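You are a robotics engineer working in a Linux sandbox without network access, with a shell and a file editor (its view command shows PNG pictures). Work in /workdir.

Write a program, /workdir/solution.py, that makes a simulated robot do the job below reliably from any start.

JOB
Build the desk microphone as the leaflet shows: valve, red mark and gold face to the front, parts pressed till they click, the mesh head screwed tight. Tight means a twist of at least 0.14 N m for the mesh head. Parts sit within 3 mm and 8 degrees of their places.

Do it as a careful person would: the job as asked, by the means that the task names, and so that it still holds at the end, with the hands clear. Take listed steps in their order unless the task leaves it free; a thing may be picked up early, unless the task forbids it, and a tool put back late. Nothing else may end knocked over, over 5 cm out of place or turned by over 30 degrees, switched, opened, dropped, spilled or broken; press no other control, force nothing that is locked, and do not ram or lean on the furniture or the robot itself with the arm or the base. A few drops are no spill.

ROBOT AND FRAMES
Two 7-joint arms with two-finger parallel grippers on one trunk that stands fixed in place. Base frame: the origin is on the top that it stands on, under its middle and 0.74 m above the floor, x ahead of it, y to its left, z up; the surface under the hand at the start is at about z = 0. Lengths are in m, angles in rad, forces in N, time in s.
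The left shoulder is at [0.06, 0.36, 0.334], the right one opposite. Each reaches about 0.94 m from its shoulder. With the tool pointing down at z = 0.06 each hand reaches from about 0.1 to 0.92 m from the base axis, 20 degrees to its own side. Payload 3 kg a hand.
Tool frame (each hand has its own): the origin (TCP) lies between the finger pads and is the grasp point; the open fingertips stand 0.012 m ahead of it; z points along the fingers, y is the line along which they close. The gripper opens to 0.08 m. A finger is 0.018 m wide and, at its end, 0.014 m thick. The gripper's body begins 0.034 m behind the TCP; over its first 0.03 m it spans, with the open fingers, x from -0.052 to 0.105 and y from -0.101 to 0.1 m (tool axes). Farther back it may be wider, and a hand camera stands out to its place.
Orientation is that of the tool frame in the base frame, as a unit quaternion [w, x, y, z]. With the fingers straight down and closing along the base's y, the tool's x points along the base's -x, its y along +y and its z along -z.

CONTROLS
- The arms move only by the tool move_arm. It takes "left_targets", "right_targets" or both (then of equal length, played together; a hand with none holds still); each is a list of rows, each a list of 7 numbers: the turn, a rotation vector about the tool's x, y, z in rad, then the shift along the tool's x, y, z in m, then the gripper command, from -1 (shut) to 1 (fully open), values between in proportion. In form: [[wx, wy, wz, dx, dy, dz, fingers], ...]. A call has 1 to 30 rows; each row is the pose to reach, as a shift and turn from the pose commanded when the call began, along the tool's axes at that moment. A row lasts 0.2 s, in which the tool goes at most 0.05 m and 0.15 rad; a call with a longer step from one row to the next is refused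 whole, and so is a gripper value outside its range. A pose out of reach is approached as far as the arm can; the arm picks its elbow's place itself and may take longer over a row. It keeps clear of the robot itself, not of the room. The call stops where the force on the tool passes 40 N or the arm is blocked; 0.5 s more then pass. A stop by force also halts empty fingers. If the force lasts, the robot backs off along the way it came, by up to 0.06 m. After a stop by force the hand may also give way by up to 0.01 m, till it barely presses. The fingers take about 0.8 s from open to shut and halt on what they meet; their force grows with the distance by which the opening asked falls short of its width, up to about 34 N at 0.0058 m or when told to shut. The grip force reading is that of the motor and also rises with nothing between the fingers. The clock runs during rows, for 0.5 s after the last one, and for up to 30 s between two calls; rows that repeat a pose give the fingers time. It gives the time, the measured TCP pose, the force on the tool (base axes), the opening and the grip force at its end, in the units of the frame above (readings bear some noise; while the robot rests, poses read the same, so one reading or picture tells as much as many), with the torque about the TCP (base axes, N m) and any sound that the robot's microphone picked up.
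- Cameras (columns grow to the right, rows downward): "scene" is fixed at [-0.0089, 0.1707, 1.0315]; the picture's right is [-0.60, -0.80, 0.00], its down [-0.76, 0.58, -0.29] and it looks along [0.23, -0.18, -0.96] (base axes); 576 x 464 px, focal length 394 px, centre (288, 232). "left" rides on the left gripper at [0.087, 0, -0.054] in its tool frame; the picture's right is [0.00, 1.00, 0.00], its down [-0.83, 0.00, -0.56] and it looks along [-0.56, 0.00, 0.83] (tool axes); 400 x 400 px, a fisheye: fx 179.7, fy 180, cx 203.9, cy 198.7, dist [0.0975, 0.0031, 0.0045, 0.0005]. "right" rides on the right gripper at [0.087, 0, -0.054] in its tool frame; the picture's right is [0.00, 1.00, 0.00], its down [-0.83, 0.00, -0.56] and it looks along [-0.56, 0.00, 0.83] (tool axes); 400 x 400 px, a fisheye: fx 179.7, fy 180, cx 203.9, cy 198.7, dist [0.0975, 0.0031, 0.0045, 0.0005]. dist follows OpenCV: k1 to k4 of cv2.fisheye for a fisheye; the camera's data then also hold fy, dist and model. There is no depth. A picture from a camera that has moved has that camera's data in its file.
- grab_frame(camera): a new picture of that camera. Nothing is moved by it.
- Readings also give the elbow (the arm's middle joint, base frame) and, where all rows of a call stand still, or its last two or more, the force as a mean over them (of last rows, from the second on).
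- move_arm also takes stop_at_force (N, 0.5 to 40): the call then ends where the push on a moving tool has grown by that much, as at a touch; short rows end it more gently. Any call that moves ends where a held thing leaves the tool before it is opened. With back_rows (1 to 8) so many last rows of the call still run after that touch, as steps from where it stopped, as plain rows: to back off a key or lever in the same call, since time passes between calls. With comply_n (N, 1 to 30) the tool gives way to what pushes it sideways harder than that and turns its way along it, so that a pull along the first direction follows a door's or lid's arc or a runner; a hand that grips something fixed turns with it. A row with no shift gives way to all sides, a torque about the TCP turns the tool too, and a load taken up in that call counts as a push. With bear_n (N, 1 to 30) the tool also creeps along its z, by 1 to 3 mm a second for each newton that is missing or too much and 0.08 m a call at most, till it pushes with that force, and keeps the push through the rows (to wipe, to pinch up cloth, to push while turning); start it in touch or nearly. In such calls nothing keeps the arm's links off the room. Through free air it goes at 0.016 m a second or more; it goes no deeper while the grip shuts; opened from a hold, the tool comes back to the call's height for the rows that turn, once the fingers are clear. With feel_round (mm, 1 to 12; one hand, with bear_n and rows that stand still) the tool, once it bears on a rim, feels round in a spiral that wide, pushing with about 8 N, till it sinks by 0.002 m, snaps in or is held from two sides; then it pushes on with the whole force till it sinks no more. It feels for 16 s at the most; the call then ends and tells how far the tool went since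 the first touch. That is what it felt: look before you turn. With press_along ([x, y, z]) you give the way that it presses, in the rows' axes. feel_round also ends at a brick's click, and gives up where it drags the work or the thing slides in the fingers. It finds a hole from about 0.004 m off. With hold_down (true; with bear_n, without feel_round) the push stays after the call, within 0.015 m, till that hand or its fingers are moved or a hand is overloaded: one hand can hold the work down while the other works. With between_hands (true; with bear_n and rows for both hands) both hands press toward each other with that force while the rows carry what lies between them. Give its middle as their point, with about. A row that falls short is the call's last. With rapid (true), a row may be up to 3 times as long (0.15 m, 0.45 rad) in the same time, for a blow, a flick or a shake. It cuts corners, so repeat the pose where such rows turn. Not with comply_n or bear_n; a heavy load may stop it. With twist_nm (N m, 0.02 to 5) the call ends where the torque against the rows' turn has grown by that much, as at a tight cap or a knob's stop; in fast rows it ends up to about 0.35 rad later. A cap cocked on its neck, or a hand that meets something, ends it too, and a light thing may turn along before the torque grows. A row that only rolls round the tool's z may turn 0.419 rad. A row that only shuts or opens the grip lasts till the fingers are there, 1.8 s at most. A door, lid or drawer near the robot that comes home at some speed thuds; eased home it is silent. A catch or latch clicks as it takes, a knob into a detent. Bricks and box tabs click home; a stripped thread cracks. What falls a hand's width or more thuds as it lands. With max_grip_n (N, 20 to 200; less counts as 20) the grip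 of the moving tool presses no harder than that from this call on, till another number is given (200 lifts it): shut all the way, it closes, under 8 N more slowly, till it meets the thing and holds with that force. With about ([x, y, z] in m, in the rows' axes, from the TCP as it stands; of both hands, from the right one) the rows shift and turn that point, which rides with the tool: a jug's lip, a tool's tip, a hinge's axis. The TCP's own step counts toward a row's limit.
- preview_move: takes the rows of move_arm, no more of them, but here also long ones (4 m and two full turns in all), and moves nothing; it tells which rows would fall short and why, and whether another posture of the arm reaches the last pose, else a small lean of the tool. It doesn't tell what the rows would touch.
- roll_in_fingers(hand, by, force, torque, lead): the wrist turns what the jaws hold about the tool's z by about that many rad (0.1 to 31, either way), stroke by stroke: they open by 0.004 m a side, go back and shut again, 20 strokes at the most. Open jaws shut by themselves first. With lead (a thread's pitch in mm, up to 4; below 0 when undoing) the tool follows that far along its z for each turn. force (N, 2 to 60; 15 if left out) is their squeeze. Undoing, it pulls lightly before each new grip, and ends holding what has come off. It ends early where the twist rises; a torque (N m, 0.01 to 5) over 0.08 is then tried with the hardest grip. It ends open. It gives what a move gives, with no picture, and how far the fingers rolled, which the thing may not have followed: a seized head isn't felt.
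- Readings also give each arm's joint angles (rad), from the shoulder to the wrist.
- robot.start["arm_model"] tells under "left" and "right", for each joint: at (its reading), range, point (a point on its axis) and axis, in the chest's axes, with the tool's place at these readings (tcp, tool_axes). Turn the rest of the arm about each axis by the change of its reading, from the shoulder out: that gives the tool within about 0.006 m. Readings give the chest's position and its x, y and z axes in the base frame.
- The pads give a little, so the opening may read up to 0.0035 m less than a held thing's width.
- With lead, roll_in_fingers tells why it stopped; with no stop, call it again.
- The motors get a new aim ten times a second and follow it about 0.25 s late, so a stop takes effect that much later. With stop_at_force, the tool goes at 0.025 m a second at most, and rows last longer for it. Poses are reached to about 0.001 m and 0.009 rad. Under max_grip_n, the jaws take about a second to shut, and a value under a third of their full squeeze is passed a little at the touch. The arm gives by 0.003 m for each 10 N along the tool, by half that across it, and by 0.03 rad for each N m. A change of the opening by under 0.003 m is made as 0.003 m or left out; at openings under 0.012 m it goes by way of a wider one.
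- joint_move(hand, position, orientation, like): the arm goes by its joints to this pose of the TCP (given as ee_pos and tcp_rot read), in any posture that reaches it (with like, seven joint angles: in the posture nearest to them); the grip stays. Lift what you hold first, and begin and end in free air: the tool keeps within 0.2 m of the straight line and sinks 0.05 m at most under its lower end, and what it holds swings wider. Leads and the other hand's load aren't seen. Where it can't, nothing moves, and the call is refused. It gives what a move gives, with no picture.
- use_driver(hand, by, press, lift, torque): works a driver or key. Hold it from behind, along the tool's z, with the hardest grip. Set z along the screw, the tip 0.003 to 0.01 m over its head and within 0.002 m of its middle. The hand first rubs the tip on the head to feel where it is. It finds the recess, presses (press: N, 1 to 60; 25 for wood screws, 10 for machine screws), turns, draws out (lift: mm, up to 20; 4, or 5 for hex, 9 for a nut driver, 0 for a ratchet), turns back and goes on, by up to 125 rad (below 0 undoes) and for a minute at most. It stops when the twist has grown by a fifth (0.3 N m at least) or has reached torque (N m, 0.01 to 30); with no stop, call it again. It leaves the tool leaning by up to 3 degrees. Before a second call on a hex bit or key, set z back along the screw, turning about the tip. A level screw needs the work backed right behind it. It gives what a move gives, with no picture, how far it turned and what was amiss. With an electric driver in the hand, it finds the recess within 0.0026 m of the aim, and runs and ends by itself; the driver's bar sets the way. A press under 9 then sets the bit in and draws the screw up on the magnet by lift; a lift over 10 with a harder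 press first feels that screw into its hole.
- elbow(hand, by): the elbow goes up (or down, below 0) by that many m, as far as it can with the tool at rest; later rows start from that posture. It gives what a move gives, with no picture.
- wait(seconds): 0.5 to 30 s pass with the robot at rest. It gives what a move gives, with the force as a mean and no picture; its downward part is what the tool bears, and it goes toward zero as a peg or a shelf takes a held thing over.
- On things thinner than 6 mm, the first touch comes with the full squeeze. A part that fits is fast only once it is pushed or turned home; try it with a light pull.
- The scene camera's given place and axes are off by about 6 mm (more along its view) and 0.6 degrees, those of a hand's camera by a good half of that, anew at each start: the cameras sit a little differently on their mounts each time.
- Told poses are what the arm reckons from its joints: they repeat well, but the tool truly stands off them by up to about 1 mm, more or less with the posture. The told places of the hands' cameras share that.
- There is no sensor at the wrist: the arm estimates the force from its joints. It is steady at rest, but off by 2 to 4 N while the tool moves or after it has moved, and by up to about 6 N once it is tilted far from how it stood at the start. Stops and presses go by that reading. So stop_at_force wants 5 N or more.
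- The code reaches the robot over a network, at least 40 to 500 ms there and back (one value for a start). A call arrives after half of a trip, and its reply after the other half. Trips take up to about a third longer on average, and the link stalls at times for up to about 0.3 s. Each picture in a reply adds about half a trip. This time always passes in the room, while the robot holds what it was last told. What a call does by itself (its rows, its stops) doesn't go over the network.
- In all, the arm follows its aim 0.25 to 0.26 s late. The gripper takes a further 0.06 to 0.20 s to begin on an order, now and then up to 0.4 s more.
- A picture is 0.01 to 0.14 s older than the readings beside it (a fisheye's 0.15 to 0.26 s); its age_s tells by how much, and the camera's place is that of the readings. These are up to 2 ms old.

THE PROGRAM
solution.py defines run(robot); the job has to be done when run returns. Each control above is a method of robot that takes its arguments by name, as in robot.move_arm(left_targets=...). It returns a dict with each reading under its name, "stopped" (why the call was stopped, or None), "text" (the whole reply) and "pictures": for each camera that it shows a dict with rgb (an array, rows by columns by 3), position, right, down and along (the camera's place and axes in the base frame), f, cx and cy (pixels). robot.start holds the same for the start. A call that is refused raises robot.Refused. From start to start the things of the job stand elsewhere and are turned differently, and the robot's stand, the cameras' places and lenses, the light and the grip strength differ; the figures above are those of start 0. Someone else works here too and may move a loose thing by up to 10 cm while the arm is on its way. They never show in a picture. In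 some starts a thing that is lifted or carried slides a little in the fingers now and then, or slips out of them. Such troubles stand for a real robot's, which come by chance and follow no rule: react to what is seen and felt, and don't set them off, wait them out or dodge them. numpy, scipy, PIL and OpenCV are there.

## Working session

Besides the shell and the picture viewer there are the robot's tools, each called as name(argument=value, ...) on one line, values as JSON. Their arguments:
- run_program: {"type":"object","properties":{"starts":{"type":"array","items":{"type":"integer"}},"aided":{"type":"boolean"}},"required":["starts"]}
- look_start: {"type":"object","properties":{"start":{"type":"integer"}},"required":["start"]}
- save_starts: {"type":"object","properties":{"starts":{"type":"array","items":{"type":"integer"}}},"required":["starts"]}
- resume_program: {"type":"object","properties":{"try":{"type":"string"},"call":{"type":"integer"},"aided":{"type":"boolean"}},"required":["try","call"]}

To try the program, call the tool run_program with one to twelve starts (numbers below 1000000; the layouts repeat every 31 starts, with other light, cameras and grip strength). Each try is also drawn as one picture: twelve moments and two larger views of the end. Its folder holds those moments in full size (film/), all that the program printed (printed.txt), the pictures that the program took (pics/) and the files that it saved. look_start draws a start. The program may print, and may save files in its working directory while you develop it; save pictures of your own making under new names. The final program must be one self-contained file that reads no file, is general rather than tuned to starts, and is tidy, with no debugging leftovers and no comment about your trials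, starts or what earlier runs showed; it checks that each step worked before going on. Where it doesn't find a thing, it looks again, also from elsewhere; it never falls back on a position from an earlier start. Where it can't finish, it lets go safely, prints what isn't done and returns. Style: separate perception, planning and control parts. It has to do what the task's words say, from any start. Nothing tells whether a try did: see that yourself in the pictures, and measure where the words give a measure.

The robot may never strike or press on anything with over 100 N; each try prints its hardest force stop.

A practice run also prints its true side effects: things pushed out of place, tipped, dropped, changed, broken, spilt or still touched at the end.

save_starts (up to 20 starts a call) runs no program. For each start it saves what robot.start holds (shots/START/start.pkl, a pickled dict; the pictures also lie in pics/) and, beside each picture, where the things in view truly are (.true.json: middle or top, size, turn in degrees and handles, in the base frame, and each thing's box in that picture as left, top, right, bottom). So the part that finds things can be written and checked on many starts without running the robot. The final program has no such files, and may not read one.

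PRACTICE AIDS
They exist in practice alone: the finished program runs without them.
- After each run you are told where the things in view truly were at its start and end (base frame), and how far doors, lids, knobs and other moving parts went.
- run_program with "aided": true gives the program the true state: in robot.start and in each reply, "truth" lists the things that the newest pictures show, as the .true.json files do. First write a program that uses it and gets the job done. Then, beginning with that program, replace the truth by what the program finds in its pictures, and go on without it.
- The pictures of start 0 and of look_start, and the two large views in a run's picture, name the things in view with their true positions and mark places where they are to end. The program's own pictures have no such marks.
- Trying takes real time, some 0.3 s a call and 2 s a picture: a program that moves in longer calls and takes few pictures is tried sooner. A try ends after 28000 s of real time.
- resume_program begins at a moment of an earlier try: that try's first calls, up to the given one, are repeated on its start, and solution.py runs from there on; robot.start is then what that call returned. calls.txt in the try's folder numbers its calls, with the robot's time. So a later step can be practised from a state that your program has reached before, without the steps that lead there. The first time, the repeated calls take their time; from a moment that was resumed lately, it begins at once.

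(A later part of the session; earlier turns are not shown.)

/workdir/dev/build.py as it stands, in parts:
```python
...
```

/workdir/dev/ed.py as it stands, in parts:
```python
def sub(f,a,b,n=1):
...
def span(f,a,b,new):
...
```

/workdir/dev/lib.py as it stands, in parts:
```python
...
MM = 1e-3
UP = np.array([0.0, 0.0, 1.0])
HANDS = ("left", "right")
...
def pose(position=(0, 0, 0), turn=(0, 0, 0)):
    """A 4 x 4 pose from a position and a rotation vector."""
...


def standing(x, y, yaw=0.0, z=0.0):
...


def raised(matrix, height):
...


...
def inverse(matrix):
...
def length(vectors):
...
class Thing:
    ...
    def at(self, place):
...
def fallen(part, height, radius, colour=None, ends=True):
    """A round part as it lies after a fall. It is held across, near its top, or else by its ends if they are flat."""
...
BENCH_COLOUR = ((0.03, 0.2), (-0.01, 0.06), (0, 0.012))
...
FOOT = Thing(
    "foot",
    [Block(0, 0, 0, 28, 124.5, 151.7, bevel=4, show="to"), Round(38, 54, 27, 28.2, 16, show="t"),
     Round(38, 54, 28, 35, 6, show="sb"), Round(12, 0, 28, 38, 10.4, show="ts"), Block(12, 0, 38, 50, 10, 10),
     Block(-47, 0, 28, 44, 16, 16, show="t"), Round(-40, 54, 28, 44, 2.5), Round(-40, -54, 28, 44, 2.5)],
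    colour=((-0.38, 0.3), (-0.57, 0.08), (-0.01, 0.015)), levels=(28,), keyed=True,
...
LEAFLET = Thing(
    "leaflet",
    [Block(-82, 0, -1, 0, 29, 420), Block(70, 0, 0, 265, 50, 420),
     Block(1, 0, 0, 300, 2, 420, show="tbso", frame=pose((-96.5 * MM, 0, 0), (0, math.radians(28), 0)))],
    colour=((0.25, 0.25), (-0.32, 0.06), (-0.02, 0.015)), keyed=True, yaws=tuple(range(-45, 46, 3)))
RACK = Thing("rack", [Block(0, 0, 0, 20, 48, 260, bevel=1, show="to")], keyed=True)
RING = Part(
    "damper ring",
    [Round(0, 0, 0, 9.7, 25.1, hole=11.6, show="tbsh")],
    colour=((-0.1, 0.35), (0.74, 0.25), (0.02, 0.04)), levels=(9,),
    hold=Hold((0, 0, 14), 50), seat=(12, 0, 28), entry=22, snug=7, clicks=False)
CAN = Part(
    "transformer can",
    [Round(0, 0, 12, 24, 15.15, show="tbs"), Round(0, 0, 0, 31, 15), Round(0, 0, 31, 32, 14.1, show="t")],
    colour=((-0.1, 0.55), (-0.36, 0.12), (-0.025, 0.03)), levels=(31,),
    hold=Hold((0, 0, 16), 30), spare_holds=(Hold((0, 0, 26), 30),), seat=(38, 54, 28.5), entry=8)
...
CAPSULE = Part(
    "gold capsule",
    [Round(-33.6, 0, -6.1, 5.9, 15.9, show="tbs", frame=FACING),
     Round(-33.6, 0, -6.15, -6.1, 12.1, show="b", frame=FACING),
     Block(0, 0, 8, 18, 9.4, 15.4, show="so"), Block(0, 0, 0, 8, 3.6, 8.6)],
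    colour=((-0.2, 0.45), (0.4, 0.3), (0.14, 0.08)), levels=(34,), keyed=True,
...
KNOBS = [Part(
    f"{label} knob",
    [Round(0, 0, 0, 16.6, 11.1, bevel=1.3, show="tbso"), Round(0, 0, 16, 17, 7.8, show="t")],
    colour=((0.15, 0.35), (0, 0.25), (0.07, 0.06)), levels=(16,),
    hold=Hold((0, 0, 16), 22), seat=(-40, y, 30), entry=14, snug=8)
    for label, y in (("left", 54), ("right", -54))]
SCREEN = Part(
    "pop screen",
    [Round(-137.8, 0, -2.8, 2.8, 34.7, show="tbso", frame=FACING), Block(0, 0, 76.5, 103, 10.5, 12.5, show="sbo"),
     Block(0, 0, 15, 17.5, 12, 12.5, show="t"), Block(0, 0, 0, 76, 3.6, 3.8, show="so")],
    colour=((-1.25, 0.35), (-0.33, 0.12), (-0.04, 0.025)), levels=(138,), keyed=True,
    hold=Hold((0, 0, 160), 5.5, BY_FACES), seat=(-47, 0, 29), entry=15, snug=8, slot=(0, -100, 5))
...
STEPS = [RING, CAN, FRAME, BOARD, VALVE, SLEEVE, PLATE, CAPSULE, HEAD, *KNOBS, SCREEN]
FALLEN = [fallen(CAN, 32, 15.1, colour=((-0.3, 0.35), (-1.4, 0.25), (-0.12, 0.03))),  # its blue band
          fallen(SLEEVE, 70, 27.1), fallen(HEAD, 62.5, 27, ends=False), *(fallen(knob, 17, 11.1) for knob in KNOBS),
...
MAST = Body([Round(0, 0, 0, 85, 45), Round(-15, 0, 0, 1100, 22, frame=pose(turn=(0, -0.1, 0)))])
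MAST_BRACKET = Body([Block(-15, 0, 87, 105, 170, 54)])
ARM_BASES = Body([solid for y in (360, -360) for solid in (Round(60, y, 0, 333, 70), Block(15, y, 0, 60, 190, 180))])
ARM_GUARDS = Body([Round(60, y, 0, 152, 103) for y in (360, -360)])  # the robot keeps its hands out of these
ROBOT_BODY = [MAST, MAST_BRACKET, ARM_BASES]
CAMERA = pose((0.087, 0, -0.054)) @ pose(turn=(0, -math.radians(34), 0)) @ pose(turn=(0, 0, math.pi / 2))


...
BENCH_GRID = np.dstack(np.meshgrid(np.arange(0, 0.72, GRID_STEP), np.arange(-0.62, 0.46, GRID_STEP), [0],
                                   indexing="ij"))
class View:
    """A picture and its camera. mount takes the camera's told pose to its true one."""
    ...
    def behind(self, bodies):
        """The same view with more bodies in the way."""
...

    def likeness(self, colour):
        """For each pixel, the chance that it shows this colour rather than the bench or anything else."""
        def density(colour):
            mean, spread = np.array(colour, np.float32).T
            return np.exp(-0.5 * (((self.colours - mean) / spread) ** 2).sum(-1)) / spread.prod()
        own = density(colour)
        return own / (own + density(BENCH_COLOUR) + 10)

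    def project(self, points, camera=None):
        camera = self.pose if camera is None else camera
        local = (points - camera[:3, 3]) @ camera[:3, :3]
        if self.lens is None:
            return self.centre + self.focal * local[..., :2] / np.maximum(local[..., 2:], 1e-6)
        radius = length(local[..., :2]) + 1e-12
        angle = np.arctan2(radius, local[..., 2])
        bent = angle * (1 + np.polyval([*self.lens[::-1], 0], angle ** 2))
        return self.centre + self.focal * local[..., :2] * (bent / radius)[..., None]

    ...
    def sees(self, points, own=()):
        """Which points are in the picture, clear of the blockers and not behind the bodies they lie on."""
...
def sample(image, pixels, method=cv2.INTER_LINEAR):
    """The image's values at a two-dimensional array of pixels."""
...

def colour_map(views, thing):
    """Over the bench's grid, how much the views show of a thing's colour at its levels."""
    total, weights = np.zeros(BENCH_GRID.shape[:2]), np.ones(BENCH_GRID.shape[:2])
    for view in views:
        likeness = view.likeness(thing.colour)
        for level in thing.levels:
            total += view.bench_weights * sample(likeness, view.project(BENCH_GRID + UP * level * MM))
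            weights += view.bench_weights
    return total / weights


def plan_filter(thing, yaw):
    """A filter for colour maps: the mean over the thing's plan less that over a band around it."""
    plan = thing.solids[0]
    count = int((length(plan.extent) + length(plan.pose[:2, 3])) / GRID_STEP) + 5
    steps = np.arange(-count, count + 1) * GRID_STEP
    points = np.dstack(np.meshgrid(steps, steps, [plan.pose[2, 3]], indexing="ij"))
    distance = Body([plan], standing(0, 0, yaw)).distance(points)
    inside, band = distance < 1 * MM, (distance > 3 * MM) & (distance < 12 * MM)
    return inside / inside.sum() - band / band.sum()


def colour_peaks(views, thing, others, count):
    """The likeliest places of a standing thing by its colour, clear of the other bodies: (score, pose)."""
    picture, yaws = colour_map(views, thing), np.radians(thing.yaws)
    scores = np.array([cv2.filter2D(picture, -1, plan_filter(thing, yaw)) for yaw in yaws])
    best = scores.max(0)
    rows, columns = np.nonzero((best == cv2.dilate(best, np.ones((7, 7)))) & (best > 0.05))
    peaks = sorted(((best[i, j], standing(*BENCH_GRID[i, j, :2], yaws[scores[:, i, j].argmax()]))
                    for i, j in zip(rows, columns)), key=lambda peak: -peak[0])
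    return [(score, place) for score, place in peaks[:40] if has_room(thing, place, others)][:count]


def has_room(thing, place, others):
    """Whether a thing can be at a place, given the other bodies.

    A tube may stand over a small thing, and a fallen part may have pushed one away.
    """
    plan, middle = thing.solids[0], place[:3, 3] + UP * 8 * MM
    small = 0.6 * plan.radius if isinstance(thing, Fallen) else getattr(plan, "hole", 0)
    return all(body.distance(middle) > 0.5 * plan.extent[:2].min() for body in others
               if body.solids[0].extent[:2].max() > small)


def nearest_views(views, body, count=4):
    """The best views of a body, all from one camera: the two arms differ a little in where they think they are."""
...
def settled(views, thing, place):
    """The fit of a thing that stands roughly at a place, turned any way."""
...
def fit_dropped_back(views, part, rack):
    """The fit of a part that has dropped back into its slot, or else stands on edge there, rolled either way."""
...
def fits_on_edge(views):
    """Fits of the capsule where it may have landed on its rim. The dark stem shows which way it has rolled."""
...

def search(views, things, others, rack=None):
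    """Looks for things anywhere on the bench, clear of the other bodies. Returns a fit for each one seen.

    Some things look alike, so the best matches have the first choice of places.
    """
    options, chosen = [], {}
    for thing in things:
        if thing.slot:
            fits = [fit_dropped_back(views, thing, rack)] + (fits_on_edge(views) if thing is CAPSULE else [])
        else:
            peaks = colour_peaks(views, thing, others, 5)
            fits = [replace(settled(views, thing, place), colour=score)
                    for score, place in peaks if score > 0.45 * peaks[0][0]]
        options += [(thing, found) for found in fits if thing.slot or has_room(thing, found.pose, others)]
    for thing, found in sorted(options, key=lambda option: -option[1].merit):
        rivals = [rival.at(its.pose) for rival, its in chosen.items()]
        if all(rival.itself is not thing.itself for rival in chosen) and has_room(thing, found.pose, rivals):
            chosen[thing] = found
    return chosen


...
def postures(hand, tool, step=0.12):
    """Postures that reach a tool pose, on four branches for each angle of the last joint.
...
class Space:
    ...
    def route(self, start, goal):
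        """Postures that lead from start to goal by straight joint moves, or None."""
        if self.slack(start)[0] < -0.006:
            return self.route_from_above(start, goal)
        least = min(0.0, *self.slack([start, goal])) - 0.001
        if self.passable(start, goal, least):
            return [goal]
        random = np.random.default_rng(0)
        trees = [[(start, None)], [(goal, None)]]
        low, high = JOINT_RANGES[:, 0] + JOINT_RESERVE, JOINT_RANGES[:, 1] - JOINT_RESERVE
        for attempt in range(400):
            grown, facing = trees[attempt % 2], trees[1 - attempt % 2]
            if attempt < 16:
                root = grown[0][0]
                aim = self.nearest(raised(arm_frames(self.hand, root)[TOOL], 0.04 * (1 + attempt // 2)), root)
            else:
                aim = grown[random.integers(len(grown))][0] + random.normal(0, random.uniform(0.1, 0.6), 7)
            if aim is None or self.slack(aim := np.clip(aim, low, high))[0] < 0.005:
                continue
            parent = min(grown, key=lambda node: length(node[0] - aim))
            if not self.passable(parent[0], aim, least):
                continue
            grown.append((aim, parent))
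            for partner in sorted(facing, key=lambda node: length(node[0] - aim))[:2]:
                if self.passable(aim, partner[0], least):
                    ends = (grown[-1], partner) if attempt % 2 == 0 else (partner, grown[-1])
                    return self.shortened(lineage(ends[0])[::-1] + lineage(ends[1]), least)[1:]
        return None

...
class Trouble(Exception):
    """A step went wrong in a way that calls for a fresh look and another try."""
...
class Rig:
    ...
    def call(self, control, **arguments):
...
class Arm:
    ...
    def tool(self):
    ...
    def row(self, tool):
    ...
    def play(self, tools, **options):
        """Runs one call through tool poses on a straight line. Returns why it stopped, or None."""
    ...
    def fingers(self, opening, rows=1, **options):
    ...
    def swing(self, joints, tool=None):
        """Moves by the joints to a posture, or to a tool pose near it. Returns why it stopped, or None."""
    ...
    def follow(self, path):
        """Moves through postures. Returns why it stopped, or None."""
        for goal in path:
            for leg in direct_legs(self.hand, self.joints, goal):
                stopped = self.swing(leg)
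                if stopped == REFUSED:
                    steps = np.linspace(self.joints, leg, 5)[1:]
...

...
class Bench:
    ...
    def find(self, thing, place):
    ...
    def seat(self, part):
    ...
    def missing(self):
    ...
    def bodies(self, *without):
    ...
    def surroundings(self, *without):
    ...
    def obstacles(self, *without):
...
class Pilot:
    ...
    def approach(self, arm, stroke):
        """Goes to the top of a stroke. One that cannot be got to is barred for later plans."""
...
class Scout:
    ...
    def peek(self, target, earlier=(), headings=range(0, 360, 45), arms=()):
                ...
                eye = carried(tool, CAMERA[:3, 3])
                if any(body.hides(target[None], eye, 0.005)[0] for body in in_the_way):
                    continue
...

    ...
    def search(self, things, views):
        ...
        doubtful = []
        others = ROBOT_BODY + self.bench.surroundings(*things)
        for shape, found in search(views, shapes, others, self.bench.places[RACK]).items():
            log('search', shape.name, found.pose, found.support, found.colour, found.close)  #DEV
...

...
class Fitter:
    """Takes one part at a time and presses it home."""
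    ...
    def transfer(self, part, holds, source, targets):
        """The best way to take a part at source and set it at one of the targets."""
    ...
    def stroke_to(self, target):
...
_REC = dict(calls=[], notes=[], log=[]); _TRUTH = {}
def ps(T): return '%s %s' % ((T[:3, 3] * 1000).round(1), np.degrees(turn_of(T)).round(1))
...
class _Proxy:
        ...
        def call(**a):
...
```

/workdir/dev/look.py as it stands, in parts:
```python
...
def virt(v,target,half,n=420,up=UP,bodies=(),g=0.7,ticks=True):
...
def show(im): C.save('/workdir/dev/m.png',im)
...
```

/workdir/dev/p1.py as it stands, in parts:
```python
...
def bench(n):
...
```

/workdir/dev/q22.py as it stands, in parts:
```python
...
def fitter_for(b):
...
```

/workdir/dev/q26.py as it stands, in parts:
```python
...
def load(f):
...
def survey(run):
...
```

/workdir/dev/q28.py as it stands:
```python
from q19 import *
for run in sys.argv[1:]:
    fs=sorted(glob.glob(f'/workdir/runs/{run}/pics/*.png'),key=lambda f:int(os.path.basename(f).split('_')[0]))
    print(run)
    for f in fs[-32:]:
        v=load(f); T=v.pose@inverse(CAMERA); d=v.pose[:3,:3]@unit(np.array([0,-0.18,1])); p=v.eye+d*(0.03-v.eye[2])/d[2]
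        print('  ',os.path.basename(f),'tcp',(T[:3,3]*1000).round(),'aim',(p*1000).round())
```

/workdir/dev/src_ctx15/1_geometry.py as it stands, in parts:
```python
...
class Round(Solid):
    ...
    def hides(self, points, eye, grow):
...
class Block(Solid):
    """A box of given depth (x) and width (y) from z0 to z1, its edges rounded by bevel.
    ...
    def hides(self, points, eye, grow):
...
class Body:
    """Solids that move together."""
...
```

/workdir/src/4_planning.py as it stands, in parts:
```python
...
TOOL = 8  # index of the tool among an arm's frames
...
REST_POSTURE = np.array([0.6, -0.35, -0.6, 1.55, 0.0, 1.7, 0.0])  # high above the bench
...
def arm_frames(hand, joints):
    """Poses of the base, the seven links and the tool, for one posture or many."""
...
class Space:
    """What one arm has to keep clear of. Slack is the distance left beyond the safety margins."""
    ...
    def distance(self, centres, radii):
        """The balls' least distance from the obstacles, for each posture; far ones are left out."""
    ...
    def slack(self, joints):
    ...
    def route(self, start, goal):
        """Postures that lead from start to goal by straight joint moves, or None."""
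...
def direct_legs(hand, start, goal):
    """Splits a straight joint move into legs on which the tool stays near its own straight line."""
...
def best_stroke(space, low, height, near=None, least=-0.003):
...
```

```bash
cd /workdir && tail -n +70 runs/095_start207/calls.txt | tr '\n' ';'; echo; cd dev; python q28.py 095_start207 | tail -12
```

```text
70 116.1 s move_arm;71 117.1 s wait;72 117.2 s grab_frame;73 120.2 s joint_move;74 121.2 s wait;75 121.3 s grab_frame;76 124.6 s move_arm;77 125.4 s move_arm;78 126.4 s wait;79 126.5 s grab_frame;80 128.9 s move_arm;81 129.7 s move_arm;82 131.4 s move_arm;83 133.6 s move_arm;84 134.6 s move_arm;85 135.3 s move_arm;86 136.1 s move_arm;87 137.1 s move_arm;88 138.4 s move_arm;89 139.8 s move_arm;90 140.8 s wait;91 140.9 s grab_frame;92 148.8 s move_arm;93 151.3 s joint_move;94 153.1 s joint_move;95 154.7 s joint_move;96 156.2 s joint_move;97 157.3 s wait;98 157.3 s grab_frame;99 158.8 s move_arm;100 160.6 s move_arm;101 161.7 s wait;102 161.7 s grab_frame;103 162.7 s move_arm;104 164.5 s move_arm;105 165.7 s move_arm;106 167.1 s move_arm;107 168.1 s wait;108 168.2 s grab_frame;109 170.9 s joint_move;110 172.1 s move_arm;111 173.6 s joint_move;112 174.4 s joint_move;113 179.0 s joint_move;114 180.1 s wait;115 180.1 s grab_frame;116 183.5 s joint_move;117 184.6 s wait;118 184.6 s grab_frame;119 188.5 s joint_move;120 189.6 s wait;121 189.6 s grab_frame;122 193.4 s joint_move;123 194.9 s joint_move;124 199.4 s joint_move;125 202.1 s joint_move;126 204.6 s joint_move;127 207.1 s joint_move;128 209.5 s joint_move;129 210.5 s wait;130 210.6 s grab_frame;131 215.2 s joint_move;132 218.1 s joint_move;133 220.0 s joint_move;
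   083_right.png tcp [240.  59.  16.] aim [225.   2.  30.]
   089_right.png tcp [240.  59. 104.] aim [227.   8.  30.]
   093_right.png tcp [230. -75.  92.] aim [ 209. -124.   30.]
   097_right.png tcp [231. -75.  71.] aim [ 209. -125.   30.]
   111_right.png tcp [230. -73. 101.] aim [ 209. -121.   30.]
   120_left.png tcp [362.  50. 105.] aim [341.  86.  30.]
   124_left.png tcp [360.  52.  18.] aim [329. 106.  30.]
   131_left.png tcp [360.  52. 106.] aim [340.  87.  30.]
   139_left.png tcp [284. -47. 145.] aim [270. -34.  30.]
   142_left.png tcp [299.  17. 155.] aim [271.  17.  30.]
   146_left.png tcp [ 268. -263.  155.] aim [ 250. -282.   30.]
   157_right.png tcp [-159. -531.  306.] aim [ -10. -531.   30.]
```

View /workdir/runs/095_start207/film.png

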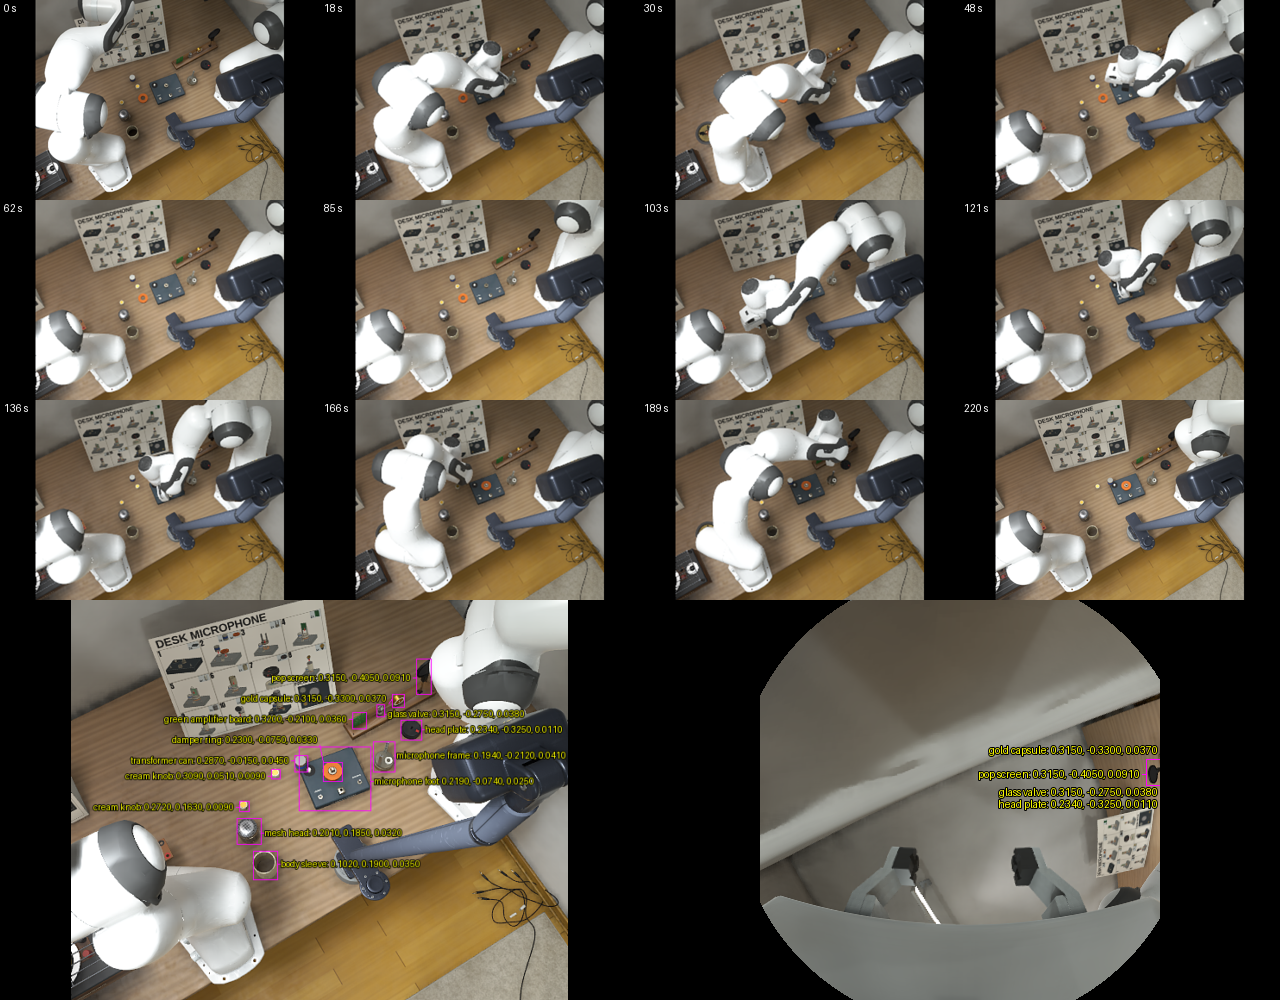

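```bash
cd /workdir && cat > solution.py <<'EOF'
def run(robot):
    s=robot.start
    print(s['text'][:900]); print(s['stopped'])
    print(s['right_joint angles'], s['right_ee_pos'], s['right_elbow'], s['right_wrist_force'], s['right_moment'])
EOF
cd dev && cat > q33.py <<'EOF'
from q26 import *
run='095_start209'; c=np.array([0.271,0.37,0.009])
fs=[f for f in sorted(glob.glob(f'/workdir/runs/{run}/pics/*.png')) if int(os.path.basename(f).split('_')[0])>=300]
V=[]
for f in fs:
    v=load(f); v.name=os.path.basename(f)
    if v.sees(c[None])[0]: V.append(v)
V.sort(key=lambda v:length(v.eye-c))
print([(v.name,round(float(length(v.eye-c)),2)) for v in V])
show(col([row([virt(v,c,0.08,300) for v in V[k:k+4]]) for k in (0,4)]))
EOF
python q33.py
```

```text
[('328_right.png', 0.19), ('565_right.png', 0.22), ('333_right.png', 0.22), ('323_right.png', 0.22), ('414_right.png', 0.24), ('611_left.png', 0.27), ('508_right.png', 0.3), ('505_right.png', 0.3), ('522_right.png', 0.31), ('633_right.png', 0.31), ('593_right.png', 0.32), ('374_right.png', 0.33), ('559_right.png', 0.33), ('377_right.png', 0.34), ('427_right.png', 0.35), ('574_right.png', 0.35), ('345_right.png', 0.36), ('498_right.png', 0.37), ('501_right.png', 0.38), ('608_left.png', 0.38), ('338_right.png', 0.39), ('433_left.png', 0.4), ('402_right.png', 0.43), ('545_right.png', 0.44), ('448_left.png', 0.47), ('342_right.png', 0.48), ('562_right.png', 0.48), ('417_right.png', 0.5), ('528_left.png', 0.5), ('353_left.png', 0.56), ('569_right.png', 0.56), ('387_left.png', 0.57), ('639_left.png', 0.57), ('443_right.png', 0.59), ('437_right.png', 0.59), ('628_right.png', 0.59), ('369_right.png', 0.59), ('424_right.png', 0.62), ('440_right.png', 0.67)]
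```

View /workdir/dev/m.png

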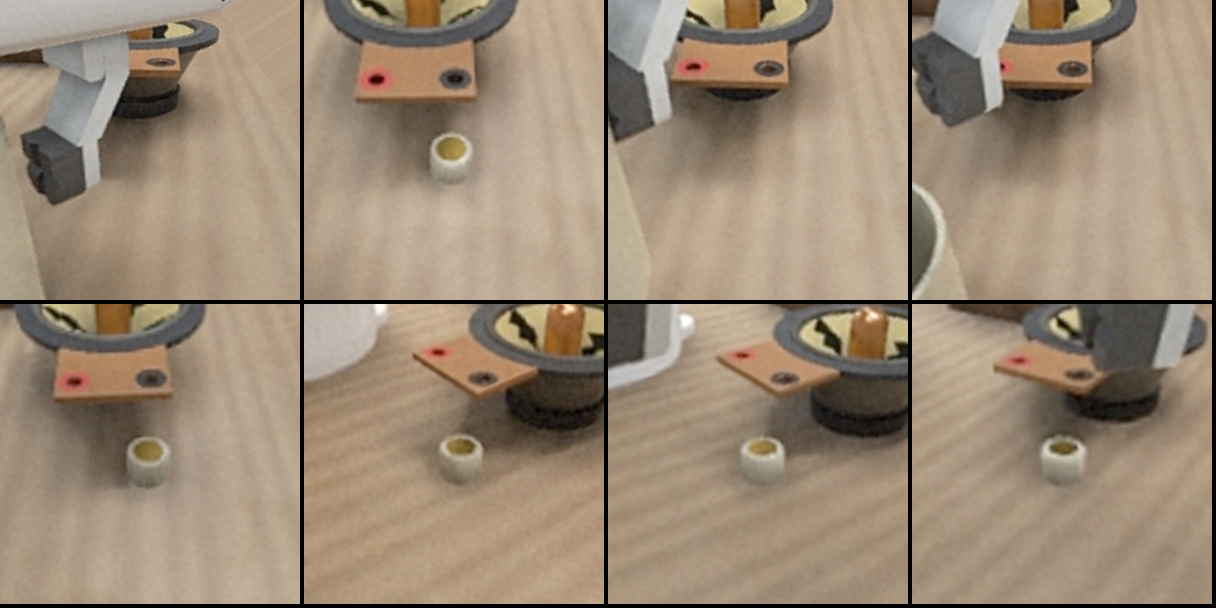

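resume_program(try="095_start207", call=133)

```text
start 207: the program ran to its end; ended at 220 s after 0 calls; force stops 1, the hardest at 40 N; side effects: none; picture: runs/096_start207/film.png
truly, at the start (base frame, m): microphone foot middle [0.219, -0.074, 0.025], turned -99.0 degrees; damper ring middle [0.24, 0.057, 0.005], turned -90.0 degrees; green amplifier board middle [0.32, -0.21, 0.036], turned -90.0 degrees; body sleeve middle [0.102, 0.19, 0.035], turned -105.0 degrees; transformer can middle [0.361, 0.052, 0.016], turned -115.0 degrees; microphone frame middle [0.194, -0.212, 0.041], turned -56.0 degrees; glass valve middle [0.315, -0.275, 0.038], turned -90.0 degrees; head plate middle [0.234, -0.325, 0.011], turned -62.0 degrees; gold capsule middle [0.315, -0.33, 0.037], turned -90.0 degrees; mesh head middle [0.201, 0.185, 0.032], turned -79.0 degrees; cream knob middle [0.309, 0.051, 0.009], turned -106.0 degrees; cream knob middle [0.272, 0.163, 0.009], turned -125.0 degrees; pop screen middle [0.315, -0.405, 0.091], turned -90.0 degrees; microphone leaflet middle [0.548, -0.016, 0.133], turned -103.0 degrees
truly, at the end (base frame, m): microphone foot middle [0.219, -0.074, 0.025], turned -99.0 degrees; damper ring middle [0.23, -0.075, 0.033], turned -98.0 degrees; green amplifier board middle [0.32, -0.21, 0.036], turned -90.0 degrees; body sleeve middle [0.102, 0.19, 0.035], turned -105.0 degrees; transformer can middle [0.287, -0.015, 0.045], turned -103.0 degrees; microphone frame middle [0.194, -0.212, 0.041], turned -56.0 degrees; glass valve middle [0.315, -0.275, 0.038], turned -90.0 degrees; head plate middle [0.234, -0.325, 0.011], turned -62.0 degrees; gold capsule middle [0.315, -0.33, 0.037], turned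 -90.0 degrees; mesh head middle [0.201, 0.185, 0.032], turned -79.0 degrees; cream knob middle [0.309, 0.051, 0.009], turned -106.0 degrees; cream knob middle [0.272, 0.163, 0.009], turned -125.0 degrees; pop screen middle [0.315, -0.405, 0.091], turned -90.0 degrees
time: 220.0
left_ee_pos: [0.5134, 0.4112, 0.6636]
left_tcp_rot: [0.09, 0.004, 0.991, -0.098]
left_wrist_force: [-0.5, 0.1, -0.3]
left_moment: [-0.19, -0.1, 0.05]
left_finger_gap: 0.0399
left_finger_force: 0.1
left_joint angles: [0.559, -0.344, -0.571, 1.553, 0.016, 1.698, -0.007]
left_elbow: [0.0489, 0.4191, 0.655]
right_ee_pos: [0.0223, -0.6192, 0.8819]
right_tcp_rot: [0.38, -0.327, 0.747, -0.437]
right_wrist_force: [0.6, 2.7, 1.8]
right_moment: [0.3, 0.24, -0.47]
right_finger_gap: 0.0597
right_finger_force: 0.0
right_joint angles: [-1.967, -0.548, -0.304, 1.546, 1.243, 2.004, -2.379]
right_elbow: [0.0749, -0.2609, 0.645]
chest position: [-0.0, -0.0001, 0.3341]
chest axes: [[1.0, 0.0001, 0.0], [-0.0001, 1.0, -0.0001], [0.0, 0.0001, 1.0]]
stops so far: 1, the hardest at 40 N
stopped (right hand): the force on the tool passed its limit at 40 N (the readings are from after the stop); the c
stopped (right hand): the force on the tool passed its limit at 40 N (the readings are from after the stop); the commanded pose is now the measured one
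[-1.967, -0.548, -0.304, 1.546, 1.243, 2.004, -2.379] [0.0223, -0.6192, 0.8819] [0.0749, -0.2609, 0.645] [0.6, 2.7, 1.8] [0.3, 0.24, -0.47]
```

```bash
cd /workdir && cp dev/final_d.py solution.py
```

```text
(no output)
```

```bash
cd /workdir/dev && sed -n '/^class Space/,/def stroke/p' ../src/4_planning.py; cat > q34.py <<'EOF'
from q26 import *
from q22 import fitter_for
s,views,M=survey('095_start207'); b=s.bench
sp=Space('right',b.obstacles(),REST_POSTURE,0.06)
J=np.array([-1.967,-0.548,-0.304,1.546,1.243,2.004,-2.379]); print('slack at stop',sp.slack(J), 'rack',ps(b.places[RACK]))
v=load('/workdir/runs/095_start207/pics/157_right.png'); T=v.pose@inverse(CAMERA); st=best_stroke(sp,T,0,REST_POSTURE,least=0); print(st.posture,st.cost,st.slack)
for goal in (REST_POSTURE,):
    path=sp.route(st.posture,goal); a=st.posture
    for g in path:
        for leg in direct_legs('right',a,g):
            line=np.linspace(a,leg,20); print(leg.round(2),'min slack %.3f'%sp.slack(line).min(),'nearest to stop %.2f'%length(line-J).min(),(arm_frames('right',leg)[TOOL][:3,3]*1000).round()); a=leg
EOF
python q34.py; cat > q35.py <<'EOF'
from q26 import *
from q22 import fitter_for
run='095_start209'; s,views,M=survey(run); b=s.bench
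V=[load(f'/workdir/runs/{run}/pics/{n}.png') for n in ('565_right','414_right','508_right')]; V=[View(v.picture,M['right'],v.blockers) for v in V]
print([(round(float(sc),2),ps(p)) for sc,p in colour_peaks(V,KNOBS[1],[],4)])
f=settled(V,KNOBS[1],standing(0.271,0.37)); print(ps(f.pose),f.support,f.close,[round(float(o.distance(f.pose[:3,3]+UP*0.008)),4) for o in b.surroundings()][-4:])
b.places={k:v for k,v in b.places.items() if k in(FOOT,RACK,LEAFLET,SCREEN)}; b.places[KNOBS[1]]=f.pose
b.fitted={p:pose(np.array(p.seat)*MM) for p in STEPS[:10]}
F=fitter_for(b); print(F.transfer(KNOBS[1],[KNOBS[1].hold],f.pose,[b.seat(KNOBS[1])]).cost, F.transfer(KNOBS[1],[KNOBS[1].hold],f.pose,[standing(0.3,0.15)]).cost)
show(row([virt(V[0],np.array([0.271,0.37,0.009]),0.03,300),virt(V[0],np.array([0.294,0.133,0.009]),0.03,300)]+[virt(v,np.array([0.309,0.239,0.009]),0.03,300) for v in nearest_views(views,KNOBS[0].at(standing(0.309,0.239)),2)]))
EOF
python q35.py
```

```text
class Space:
    """What one arm has to keep clear of. Slack is the distance left beyond the safety margins."""

    def __init__(self, hand, obstacles, other_joints, gap, load=None, barred=()):
        self.hand, self.obstacles = hand, obstacles
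        self.barred = barred  # tool poses that the robot would not go to
        self.bounds = np.array([body.bounds() for body in obstacles])
        self.tool = tool_balls(gap)
        self.load = np.zeros((0, 4)) if load is None else filling_balls(load)
        frames = arm_frames(other_hand(hand), other_joints)
        other_tool = tool_balls(0.08)[::3]
        self.other_centres = np.vstack([arm_centres(frames), carried(frames[TOOL], other_tool[:, :3])])
        self.other_radii = np.concatenate([ARM_BALLS[:, 3], other_tool[:, 3] + 0.01])

    def distance(self, centres, radii):
        """The balls' least distance from the obstacles, for each posture; far ones are left out."""
        least = np.full(centres.shape[:-2], FAR)
        low, high = (centres - radii[:, None]).min((0, 1)), (centres + radii[:, None]).max((0, 1))
        near = length(np.maximum(np.maximum(self.bounds[:, 0] - high, low - self.bounds[:, 1]), 0)) < FAR
        for index in np.flatnonzero(near):
            least = np.minimum(least, (self.obstacles[index].distance(centres) - radii).min(-1))
        return least

    def tool_slack(self, tools):
        """Slack of the gripper and its load alone, for tool poses."""
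        balls = np.vstack([self.tool, self.load])
        centres = np.einsum("nij,kj->nki", tools[:, :3, :3], balls[:, :3]) + tools[:, None, :3, 3]
        radii, body, own = balls[:, 3], slice(len(GRIPPER_BALLS)), slice(len(self.tool))
        return np.min([self.distance(centres, radii) - 0.003,
                       (centres[:, body, 2] - radii[body]).min(-1) - 0.004,
                       20 * (centres[:, own, 2] - radii[own]).min(-1),
                       (MAST.distance(centres) - radii).min(-1) - 0.004,
                       (MAST_BRACKET.distance(centres) - radii).min(-1) + 0.001,
                       (ARM_GUARDS.distance(centres[:, own]) - radii[own]).min(-1) - 0.002], 0)

    def bars(self, tool):
        return any(np.less(apart(tool, barred), (0.03, 0.12)).all() for barred in self.barred)

    def arm_slack(self, joints):
        """Slack of the links against the room, and of the whole arm against the robot."""
        frames = arm_frames(self.hand, joints)
        centres, radii = arm_centres(frames), ARM_BALLS[:, 3]
        tools, balls = frames[:, TOOL], np.vstack([self.tool, self.load])
        gripper = np.einsum("nij,kj->nki", tools[:, :3, :3], balls[:, :3]) + tools[:, None, :3, 3]
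        moving, outer, inner, fore = BALL_LINKS >= 3, BALL_LINKS >= 5, BALL_LINKS <= 2, BALL_LINKS == 5
        return np.min([
            self.distance(centres[:, moving], radii[moving]) - 0.015,
            (centres[:, moving, 2] - radii[moving]).min(-1) - 0.02,
            (MAST.distance(centres[:, moving]) - radii[moving]).min(-1) - 0.008,
            (MAST_BRACKET.distance(centres[:, moving]) - radii[moving]).min(-1) - 0.004,
            (ARM_GUARDS.distance(centres[:, outer]) - radii[outer]).min(-1) - 0.002,
            gap_between(centres[:, moving], radii[moving], self.other_centres, self.other_radii) - 0.012,
            gap_between(gripper, balls[:, 3], self.other_centres, self.other_radii) - 0.012,
            gap_between(centres[:, outer], radii[outer], centres[:, inner], radii[inner]) - 0.012,
            gap_between(gripper, balls[:, 3], centres[:, inner], radii[inner]) - 0.012,
            gap_between(gripper, balls[:, 3], centres[:, fore], radii[fore]) - 0.002], 0)

    def slack(self, joints):
        joints = np.atleast_2d(joints)
        tools = arm_frames(self.hand, joints)[:, TOOL]
        slack = np.minimum(self.arm_slack(joints), self.tool_slack(tools))
        balls = np.vstack([self.tool, self.load])
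        lowest = (tools[:, 2, :3] @ balls[:, :3].T + tools[:, 2, 3:] - balls[:, 3]).min(-1)
        return np.minimum(slack, lowest - 0.01)

    def stroke(self, tools, near=None):
slack at stop [-0.0317] rack [ 315.36 -305.82    0.  ] [ 0.    0.   -0.19]
[-1.9117 -0.8573 -0.6096  2.7452 -0.2569  1.3513 -2.218 ] 1.5531845701166636 0.020941188984557036
[-1.78 -0.68 -0.44  1.82 -0.05  2.1  -2.14] min slack 0.011 nearest to stop 1.38 [-159. -531.  626.]
[-1.71 -1.03 -0.2   1.74  0.35  2.11 -2.19] min slack 0.021 nearest to stop 1.09 [  42. -457.  761.]
[-0.36 -0.92 -0.12  1.92  0.44  2.3  -1.71] min slack 0.025 nearest to stop 1.09 [ 196. -356.  673.]
[ 1.   -0.81 -0.04  2.11  0.54  2.48 -1.23] min slack 0.025 nearest to stop 2.02 [  49. -212.  603.]
[ 0.6  -0.35 -0.6   1.55  0.    1.7   0.  ] min slack 0.025 nearest to stop 3.36 [ 514. -412.  664.]
[(0.49, '[297. 136.   0.] [0. 0. 0.]'), (0.41, '[111. 307.   0.] [0. 0. 0.]'), (0.39, '[270. 367.   0.] [0. 0. 0.]'), (0.37, '[450.  94.   0.] [0. 0. 0.]')]
[270.51 370.34   0.  ] [0.   0.   0.01] 0.8662238121032715 3 [0.4652, 0.0038, 0.1781, 0.2095]
inf inf
```

View /workdir/dev/m.png

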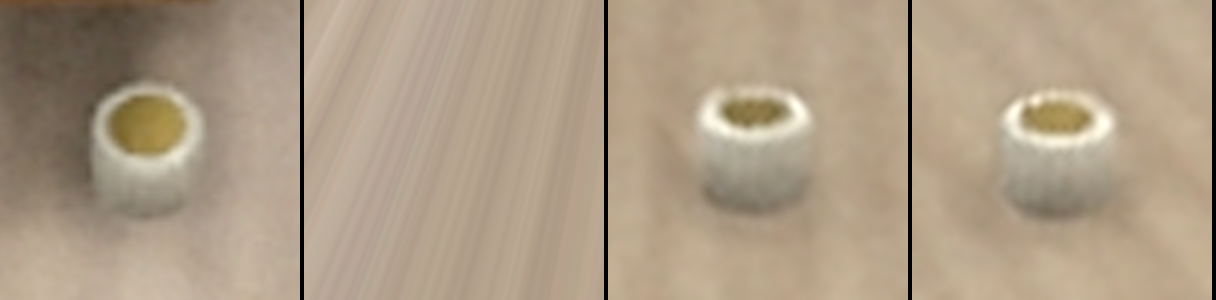

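```bash
cd /workdir/dev && cat > e.py <<'EOF'
from ed import *
sub(2,'''ROBOT_BODY = [MAST, MAST_BRACKET, ARM_BASES]
''','''ROBOT_BODY = [MAST, MAST_BRACKET, ARM_BASES]
OUT_OF_REACH = Body([Block(-170, 0, 0, 100, 400, 2000), *(Block(0, y, 0, 100, 280, 400) for y in (560, -560))])
''')
span(3,'    def likeness(self, colour):','    def project(self','''    def likeness(self, colour, grounds=(BENCH_COLOUR,)):
        """For each pixel, the chance that it shows this colour rather than one of the grounds or anything else."""
        def density(colour):
            mean, spread = np.array(colour, np.float32).T
            return np.exp(-0.5 * (((self.colours - mean) / spread) ** 2).sum(-1)) / spread.prod()
        own = density(colour)
        return own / (own + sum(map(density, grounds)) + 10)

''')
span(3,'def colour_map(views, thing):','def plan_filter','''def colour_map(views, thing, floor):
    """Over the bench's grid, how much the views show of a thing's colour at its levels above a floor."""
    total, weights = np.zeros(BENCH_GRID.shape[:2]), np.ones(BENCH_GRID.shape[:2])
    for view in views:
        likeness = view.likeness(thing.colour, (BENCH_COLOUR, FOOT.colour) if floor else (BENCH_COLOUR,))
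        for level in thing.levels:
            total += view.bench_weights * sample(likeness, view.project(BENCH_GRID + UP * (floor + level * MM)))
            weights += view.bench_weights
    return total / weights


''')
span(3,'def colour_peaks(views, thing, others, count):','def has_room','''def colour_peaks(views, thing, others, count, foot=None):
    """The likeliest places of a standing thing by its colour, clear of the other bodies: (score, pose).

    They lie on the bench, or on top of the foot if its pose is given.
    """
    floor, yaws = 0 if foot is None else FOOT.levels[0] * MM, np.radians(thing.yaws)
    picture = colour_map(views, thing, floor)
    scores = np.array([cv2.filter2D(picture, -1, plan_filter(thing, yaw)) for yaw in yaws])
    best = scores.max(0) if foot is None else scores.max(0) * (Body(FOOT.solids[:1], foot).distance(BENCH_GRID) < MM)
    rows, columns = np.nonzero((best == cv2.dilate(best, np.ones((7, 7)))) & (best > 0.05))
    peaks = sorted(((best[i, j], standing(*BENCH_GRID[i, j, :2], yaws[scores[:, i, j].argmax()], floor))
                    for i, j in zip(rows, columns)), key=lambda peak: -peak[0])
    return [(score, place) for score, place in peaks[:40] if has_room(thing, place, others)][:count]


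''')
span(3,'def search(views, things','','''def fits_by_colour(views, thing, others, foot=None):
    """Fits of a thing at the places where its colour shows: on the bench, or on the foot if its pose is given."""
    others = [body for body in others if foot is None or body.solids is not FOOT.solids]
    peaks = colour_peaks(views, thing, others, 5 if foot is None else 2, foot)
    fits = [replace(settled(views, thing, place), colour=score) for score, place in peaks if score > 0.45 * peaks[0][0]]
    return [found for found in fits if has_room(thing, found.pose, others)]


def search(views, things, others, places=None, fell=()):
    """Looks for things anywhere on the bench, clear of the other bodies. Returns a fit for each one seen.

    Those that fell may also be on the rack or the foot, which stand at the places given.
    Some things look alike, so the best matches have the first choice of places.
    """
    options, chosen = [], {}
    for thing in things:
        if thing.slot:
            fits = [fit_dropped_back(views, thing, places[RACK])] + (fits_on_edge(views) if thing is CAPSULE else [])
        else:
            fits = fits_by_colour(views, thing, others)
            if thing.itself in fell and thing.itself in SMALL_PARTS:
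                fits += fits_by_colour(views, thing, others, places[FOOT])
        options += [(thing, found) for found in fits]
    for thing, found in sorted(options, key=lambda option: -option[1].merit):
        rivals = [rival.at(its.pose) for rival, its in chosen.items()]
        if all(rival.itself is not thing.itself for rival in chosen) and has_room(thing, found.pose, rivals):
            chosen[thing] = found
    return chosen
''')
sub(2,'FALLEN = [fallen(CAN','SMALL_PARTS = [RING, CAN, CAPSULE, *KNOBS]  # there is room for these to land on the foot\nFALLEN = [fallen(CAN')
sub(6,'''        others = ROBOT_BODY + self.bench.surroundings(*things)
        for shape, found in search(views, shapes, others, self.bench.places[RACK]).items():''','''        others = [*ROBOT_BODY, OUT_OF_REACH, *self.bench.surroundings(*things)]
        for shape, found in search(views, shapes, others, self.bench.places, self.bench.fell).items():''')
sub(6,'''                if any(body.hides(target[None], eye, 0.005)[0] for body in in_the_way):''','''                if tool[0, 3] < 0.04 or any(body.hides(target[None], eye, 0.005)[0] for body in in_the_way):''')
sub(5,'''        """Moves through postures. Returns why it stopped, or None."""
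        for goal in path:
            for leg in direct_legs(self.hand, self.joints, goal):
                stopped = self.swing(leg)
''','''        """Moves through postures, and backs out of a leg on which it meets something. Returns why it stopped."""
        for goal in path:
            for leg in direct_legs(self.hand, self.joints, goal):
                start, stopped = self.joints, self.swing(leg)
                if stopped and "passed its limit" in stopped:
                    self.barred.append(self.tool)
                    self.swing(start)
''')
sub(4,'np.random.default_rng(0)','np.random.default_rng(len(self.barred))')
EOF
python e.py && python build.py && grep -n "def standing" -A4 ../src/1_geometry.py; grep -n "colour_map\|search(" ../src/*.py; cat > q36.py <<'EOF'
from q26 import *
run='095_start207'; s,views,M=survey(run); b=s.bench
for t,f in search([v.behind(b.bodies()) for v in views],b.missing(),ROBOT_BODY+b.surroundings(),b.places).items(): b.find(t,f.pose)
del b.places[RING],b.places[CAN]; b.fitted[RING]=pose(np.array(RING.seat)*MM); b.fell.add(CAN)
V=[load(f'/workdir/runs/{run}/pics/{n}.png') for n in ('139_left','142_left','146_left')]; V=[View(v.picture,M['left'],v.blockers) for v in V]
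for k in (1,2,3):
    lib._REC['log'].clear(); t=time.time(); d=s.search([CAN],V[:k]); print(k,lib._REC['log'],d,'%.1fs'%(time.time()-t)); 
    for x in [x for x in b.places if x.itself is CAN]: print('  accepted',x.name); P=b.places.pop(x)
b.places[CAN]=P; F=Fitter(s); s.arms=F.arms=s.pilot.arms={h:NS(hand=h,barred=[],joints=REST_POSTURE,load=None,opening=0.05) for h in HANDS}
print('cost',F.transfer(CAN,[CAN.hold],P,[b.seat(CAN)]).cost)
show(row([virt(v,P[:3,3]+UP*0.015,0.06,300,bodies=[CAN.at(P)]) for v in V]))
EOF
python q36.py
```

```text
2522 lines
13:def standing(x, y, yaw=0.0, z=0.0):
14-    return pose((x, y, z), (0, 0, yaw))
15-
16-
17-def raised(matrix, height):
../src/3_perception.py:189:def colour_map(views, thing, floor):
../src/3_perception.py:217:    picture = colour_map(views, thing, floor)
../src/3_perception.py:411:def search(views, things, others, places=None, fell=()):
../src/6_job.py:183:            foot, rack = search(views, [FOOT], ROBOT_BODY).get(FOOT), search_rack(views)
../src/6_job.py:235:    def search(self, things, views):
../src/6_job.py:242:        for shape, found in search(views, shapes, others, self.bench.places, self.bench.fell).items():
../src/6_job.py:259:            doubtful = self.search(self.bench.missing(), views) if views else []
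../src/6_job.py:305:            self.search(moved, [view])
1 ['  0    0 search transformer can [286.8 -13.4  28. ] [ 0.  0. -0.] 0.68 0.68 1'] [array([ 0.2868, -0.0134,  0.058 ])] 1.5s
2 ['  0    0 search transformer can [287.  -14.4  28. ] [ 0.  0. -0.] 0.57 0.67 2'] [array([ 0.287 , -0.0144,  0.058 ])] 3.9s
3 ['  0    0 search transformer can [287.  -14.4  28. ] [ 0.  0. -0.] 0.57 0.67 2'] [array([ 0.287 , -0.0144,  0.058 ])] 4.3sTraceback (most recent call last):
  File "/workdir/dev/q36.py", line 9, in <module>
    b.places[CAN]=P; F=Fitter(s); s.arms=F.arms=s.pilot.arms={h:NS(hand=h,barred=[],joints=REST_POSTURE,load=None,opening=0.05) for h in HANDS}
                  ^
NameError: name 'P' is not defined. Did you mean: 'UP'?
```

View /workdir/dev/m.png

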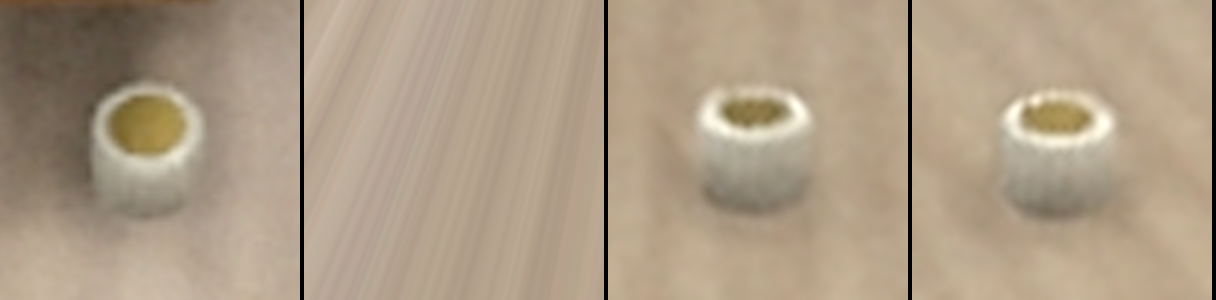

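```bash
cd /workdir && python dev/resume.py 'fit the transformer can' 1 091_start200; cat >> solution.py <<'EOF'
_set_in=Fitter.set_in
_once=[1]
def set_in(self,part):
    if not _once: return _set_in(self,part)
    _once.clear(); arm=self.arm
    self.pilot.approach(arm,self.stroke_to(self.bench.seat(part)@pose((0.005,-0.095,0.02))))
    arm.opening=arm.gap+0.006; arm.play([raised(arm.aim,0.004*k) for k in range(1,9)]); arm.fingers(0); arm.rig.call('wait',seconds=1)
    raise Trouble('dropped')
Fitter.set_in=set_in
_persist=persist
def persist(step,*a,tries=3): return _persist(step,*a,tries=tries)
EOF
```

```text
091_start200 call 101 time 154.6 ['101 154.6 s wait']
```

resume_program(try="091_start200", call=101)

```text
start 200: the program ran to its end; ended at 243 s after 64 calls; force stops 0; side effects: none; picture: runs/097_start200/film.png
truly, at the start (base frame, m): microphone foot middle [0.236, -0.082, 0.025], turned -88.0 degrees; damper ring middle [0.134, 0.077, 0.005], turned -62.0 degrees; green amplifier board middle [0.32, -0.21, 0.036], turned -90.0 degrees; body sleeve middle [0.112, 0.165, 0.035], turned -68.0 degrees; transformer can middle [0.347, 0.025, 0.016], turned -106.0 degrees; microphone frame middle [0.093, -0.09, 0.041], turned -65.0 degrees; glass valve middle [0.315, -0.275, 0.038], turned -90.0 degrees; head plate middle [0.202, -0.273, 0.011], turned -96.0 degrees; gold capsule middle [0.315, -0.33, 0.037], turned -90.0 degrees; mesh head middle [0.213, 0.172, 0.032], turned -118.0 degrees; cream knob middle [0.31, 0.082, 0.009], turned -122.0 degrees; cream knob middle [0.358, 0.182, 0.009], turned -98.0 degrees; pop screen middle [0.315, -0.405, 0.091], turned -90.0 degrees; microphone leaflet middle [0.552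, -0.066, 0.133], turned -104.0 degrees
truly, at the end (base frame, m): microphone foot middle [0.236, -0.082, 0.025], turned -88.0 degrees; damper ring middle [0.248, -0.081, 0.033], turned -58.0 degrees; green amplifier board middle [0.32, -0.21, 0.036], turned -90.0 degrees; body sleeve middle [0.112, 0.165, 0.035], turned -68.0 degrees; transformer can middle [0.272, -0.026, 0.045], turned -132.0 degrees; microphone frame middle [0.093, -0.09, 0.041], turned -65.0 degrees; glass valve middle [0.315, -0.275, 0.038], turned -90.0 degrees; head plate middle [0.202, -0.273, 0.011], turned -96.0 degrees; gold capsule middle [0.315, -0.33, 0.037], turned -90.0 degrees; mesh head middle [0.213, 0.172, 0.032], turned -118.0 degrees; cream knob middle [0.31, 0.082, 0.009], turned -122.0 degrees; cream knob middle [0.358, 0.182, 0.009], turned -98.0 degrees; pop screen middle [0.315, -0.405, 0.091], turned -90.0 degrees
Trying again: dropped.
The microphone is built.
```

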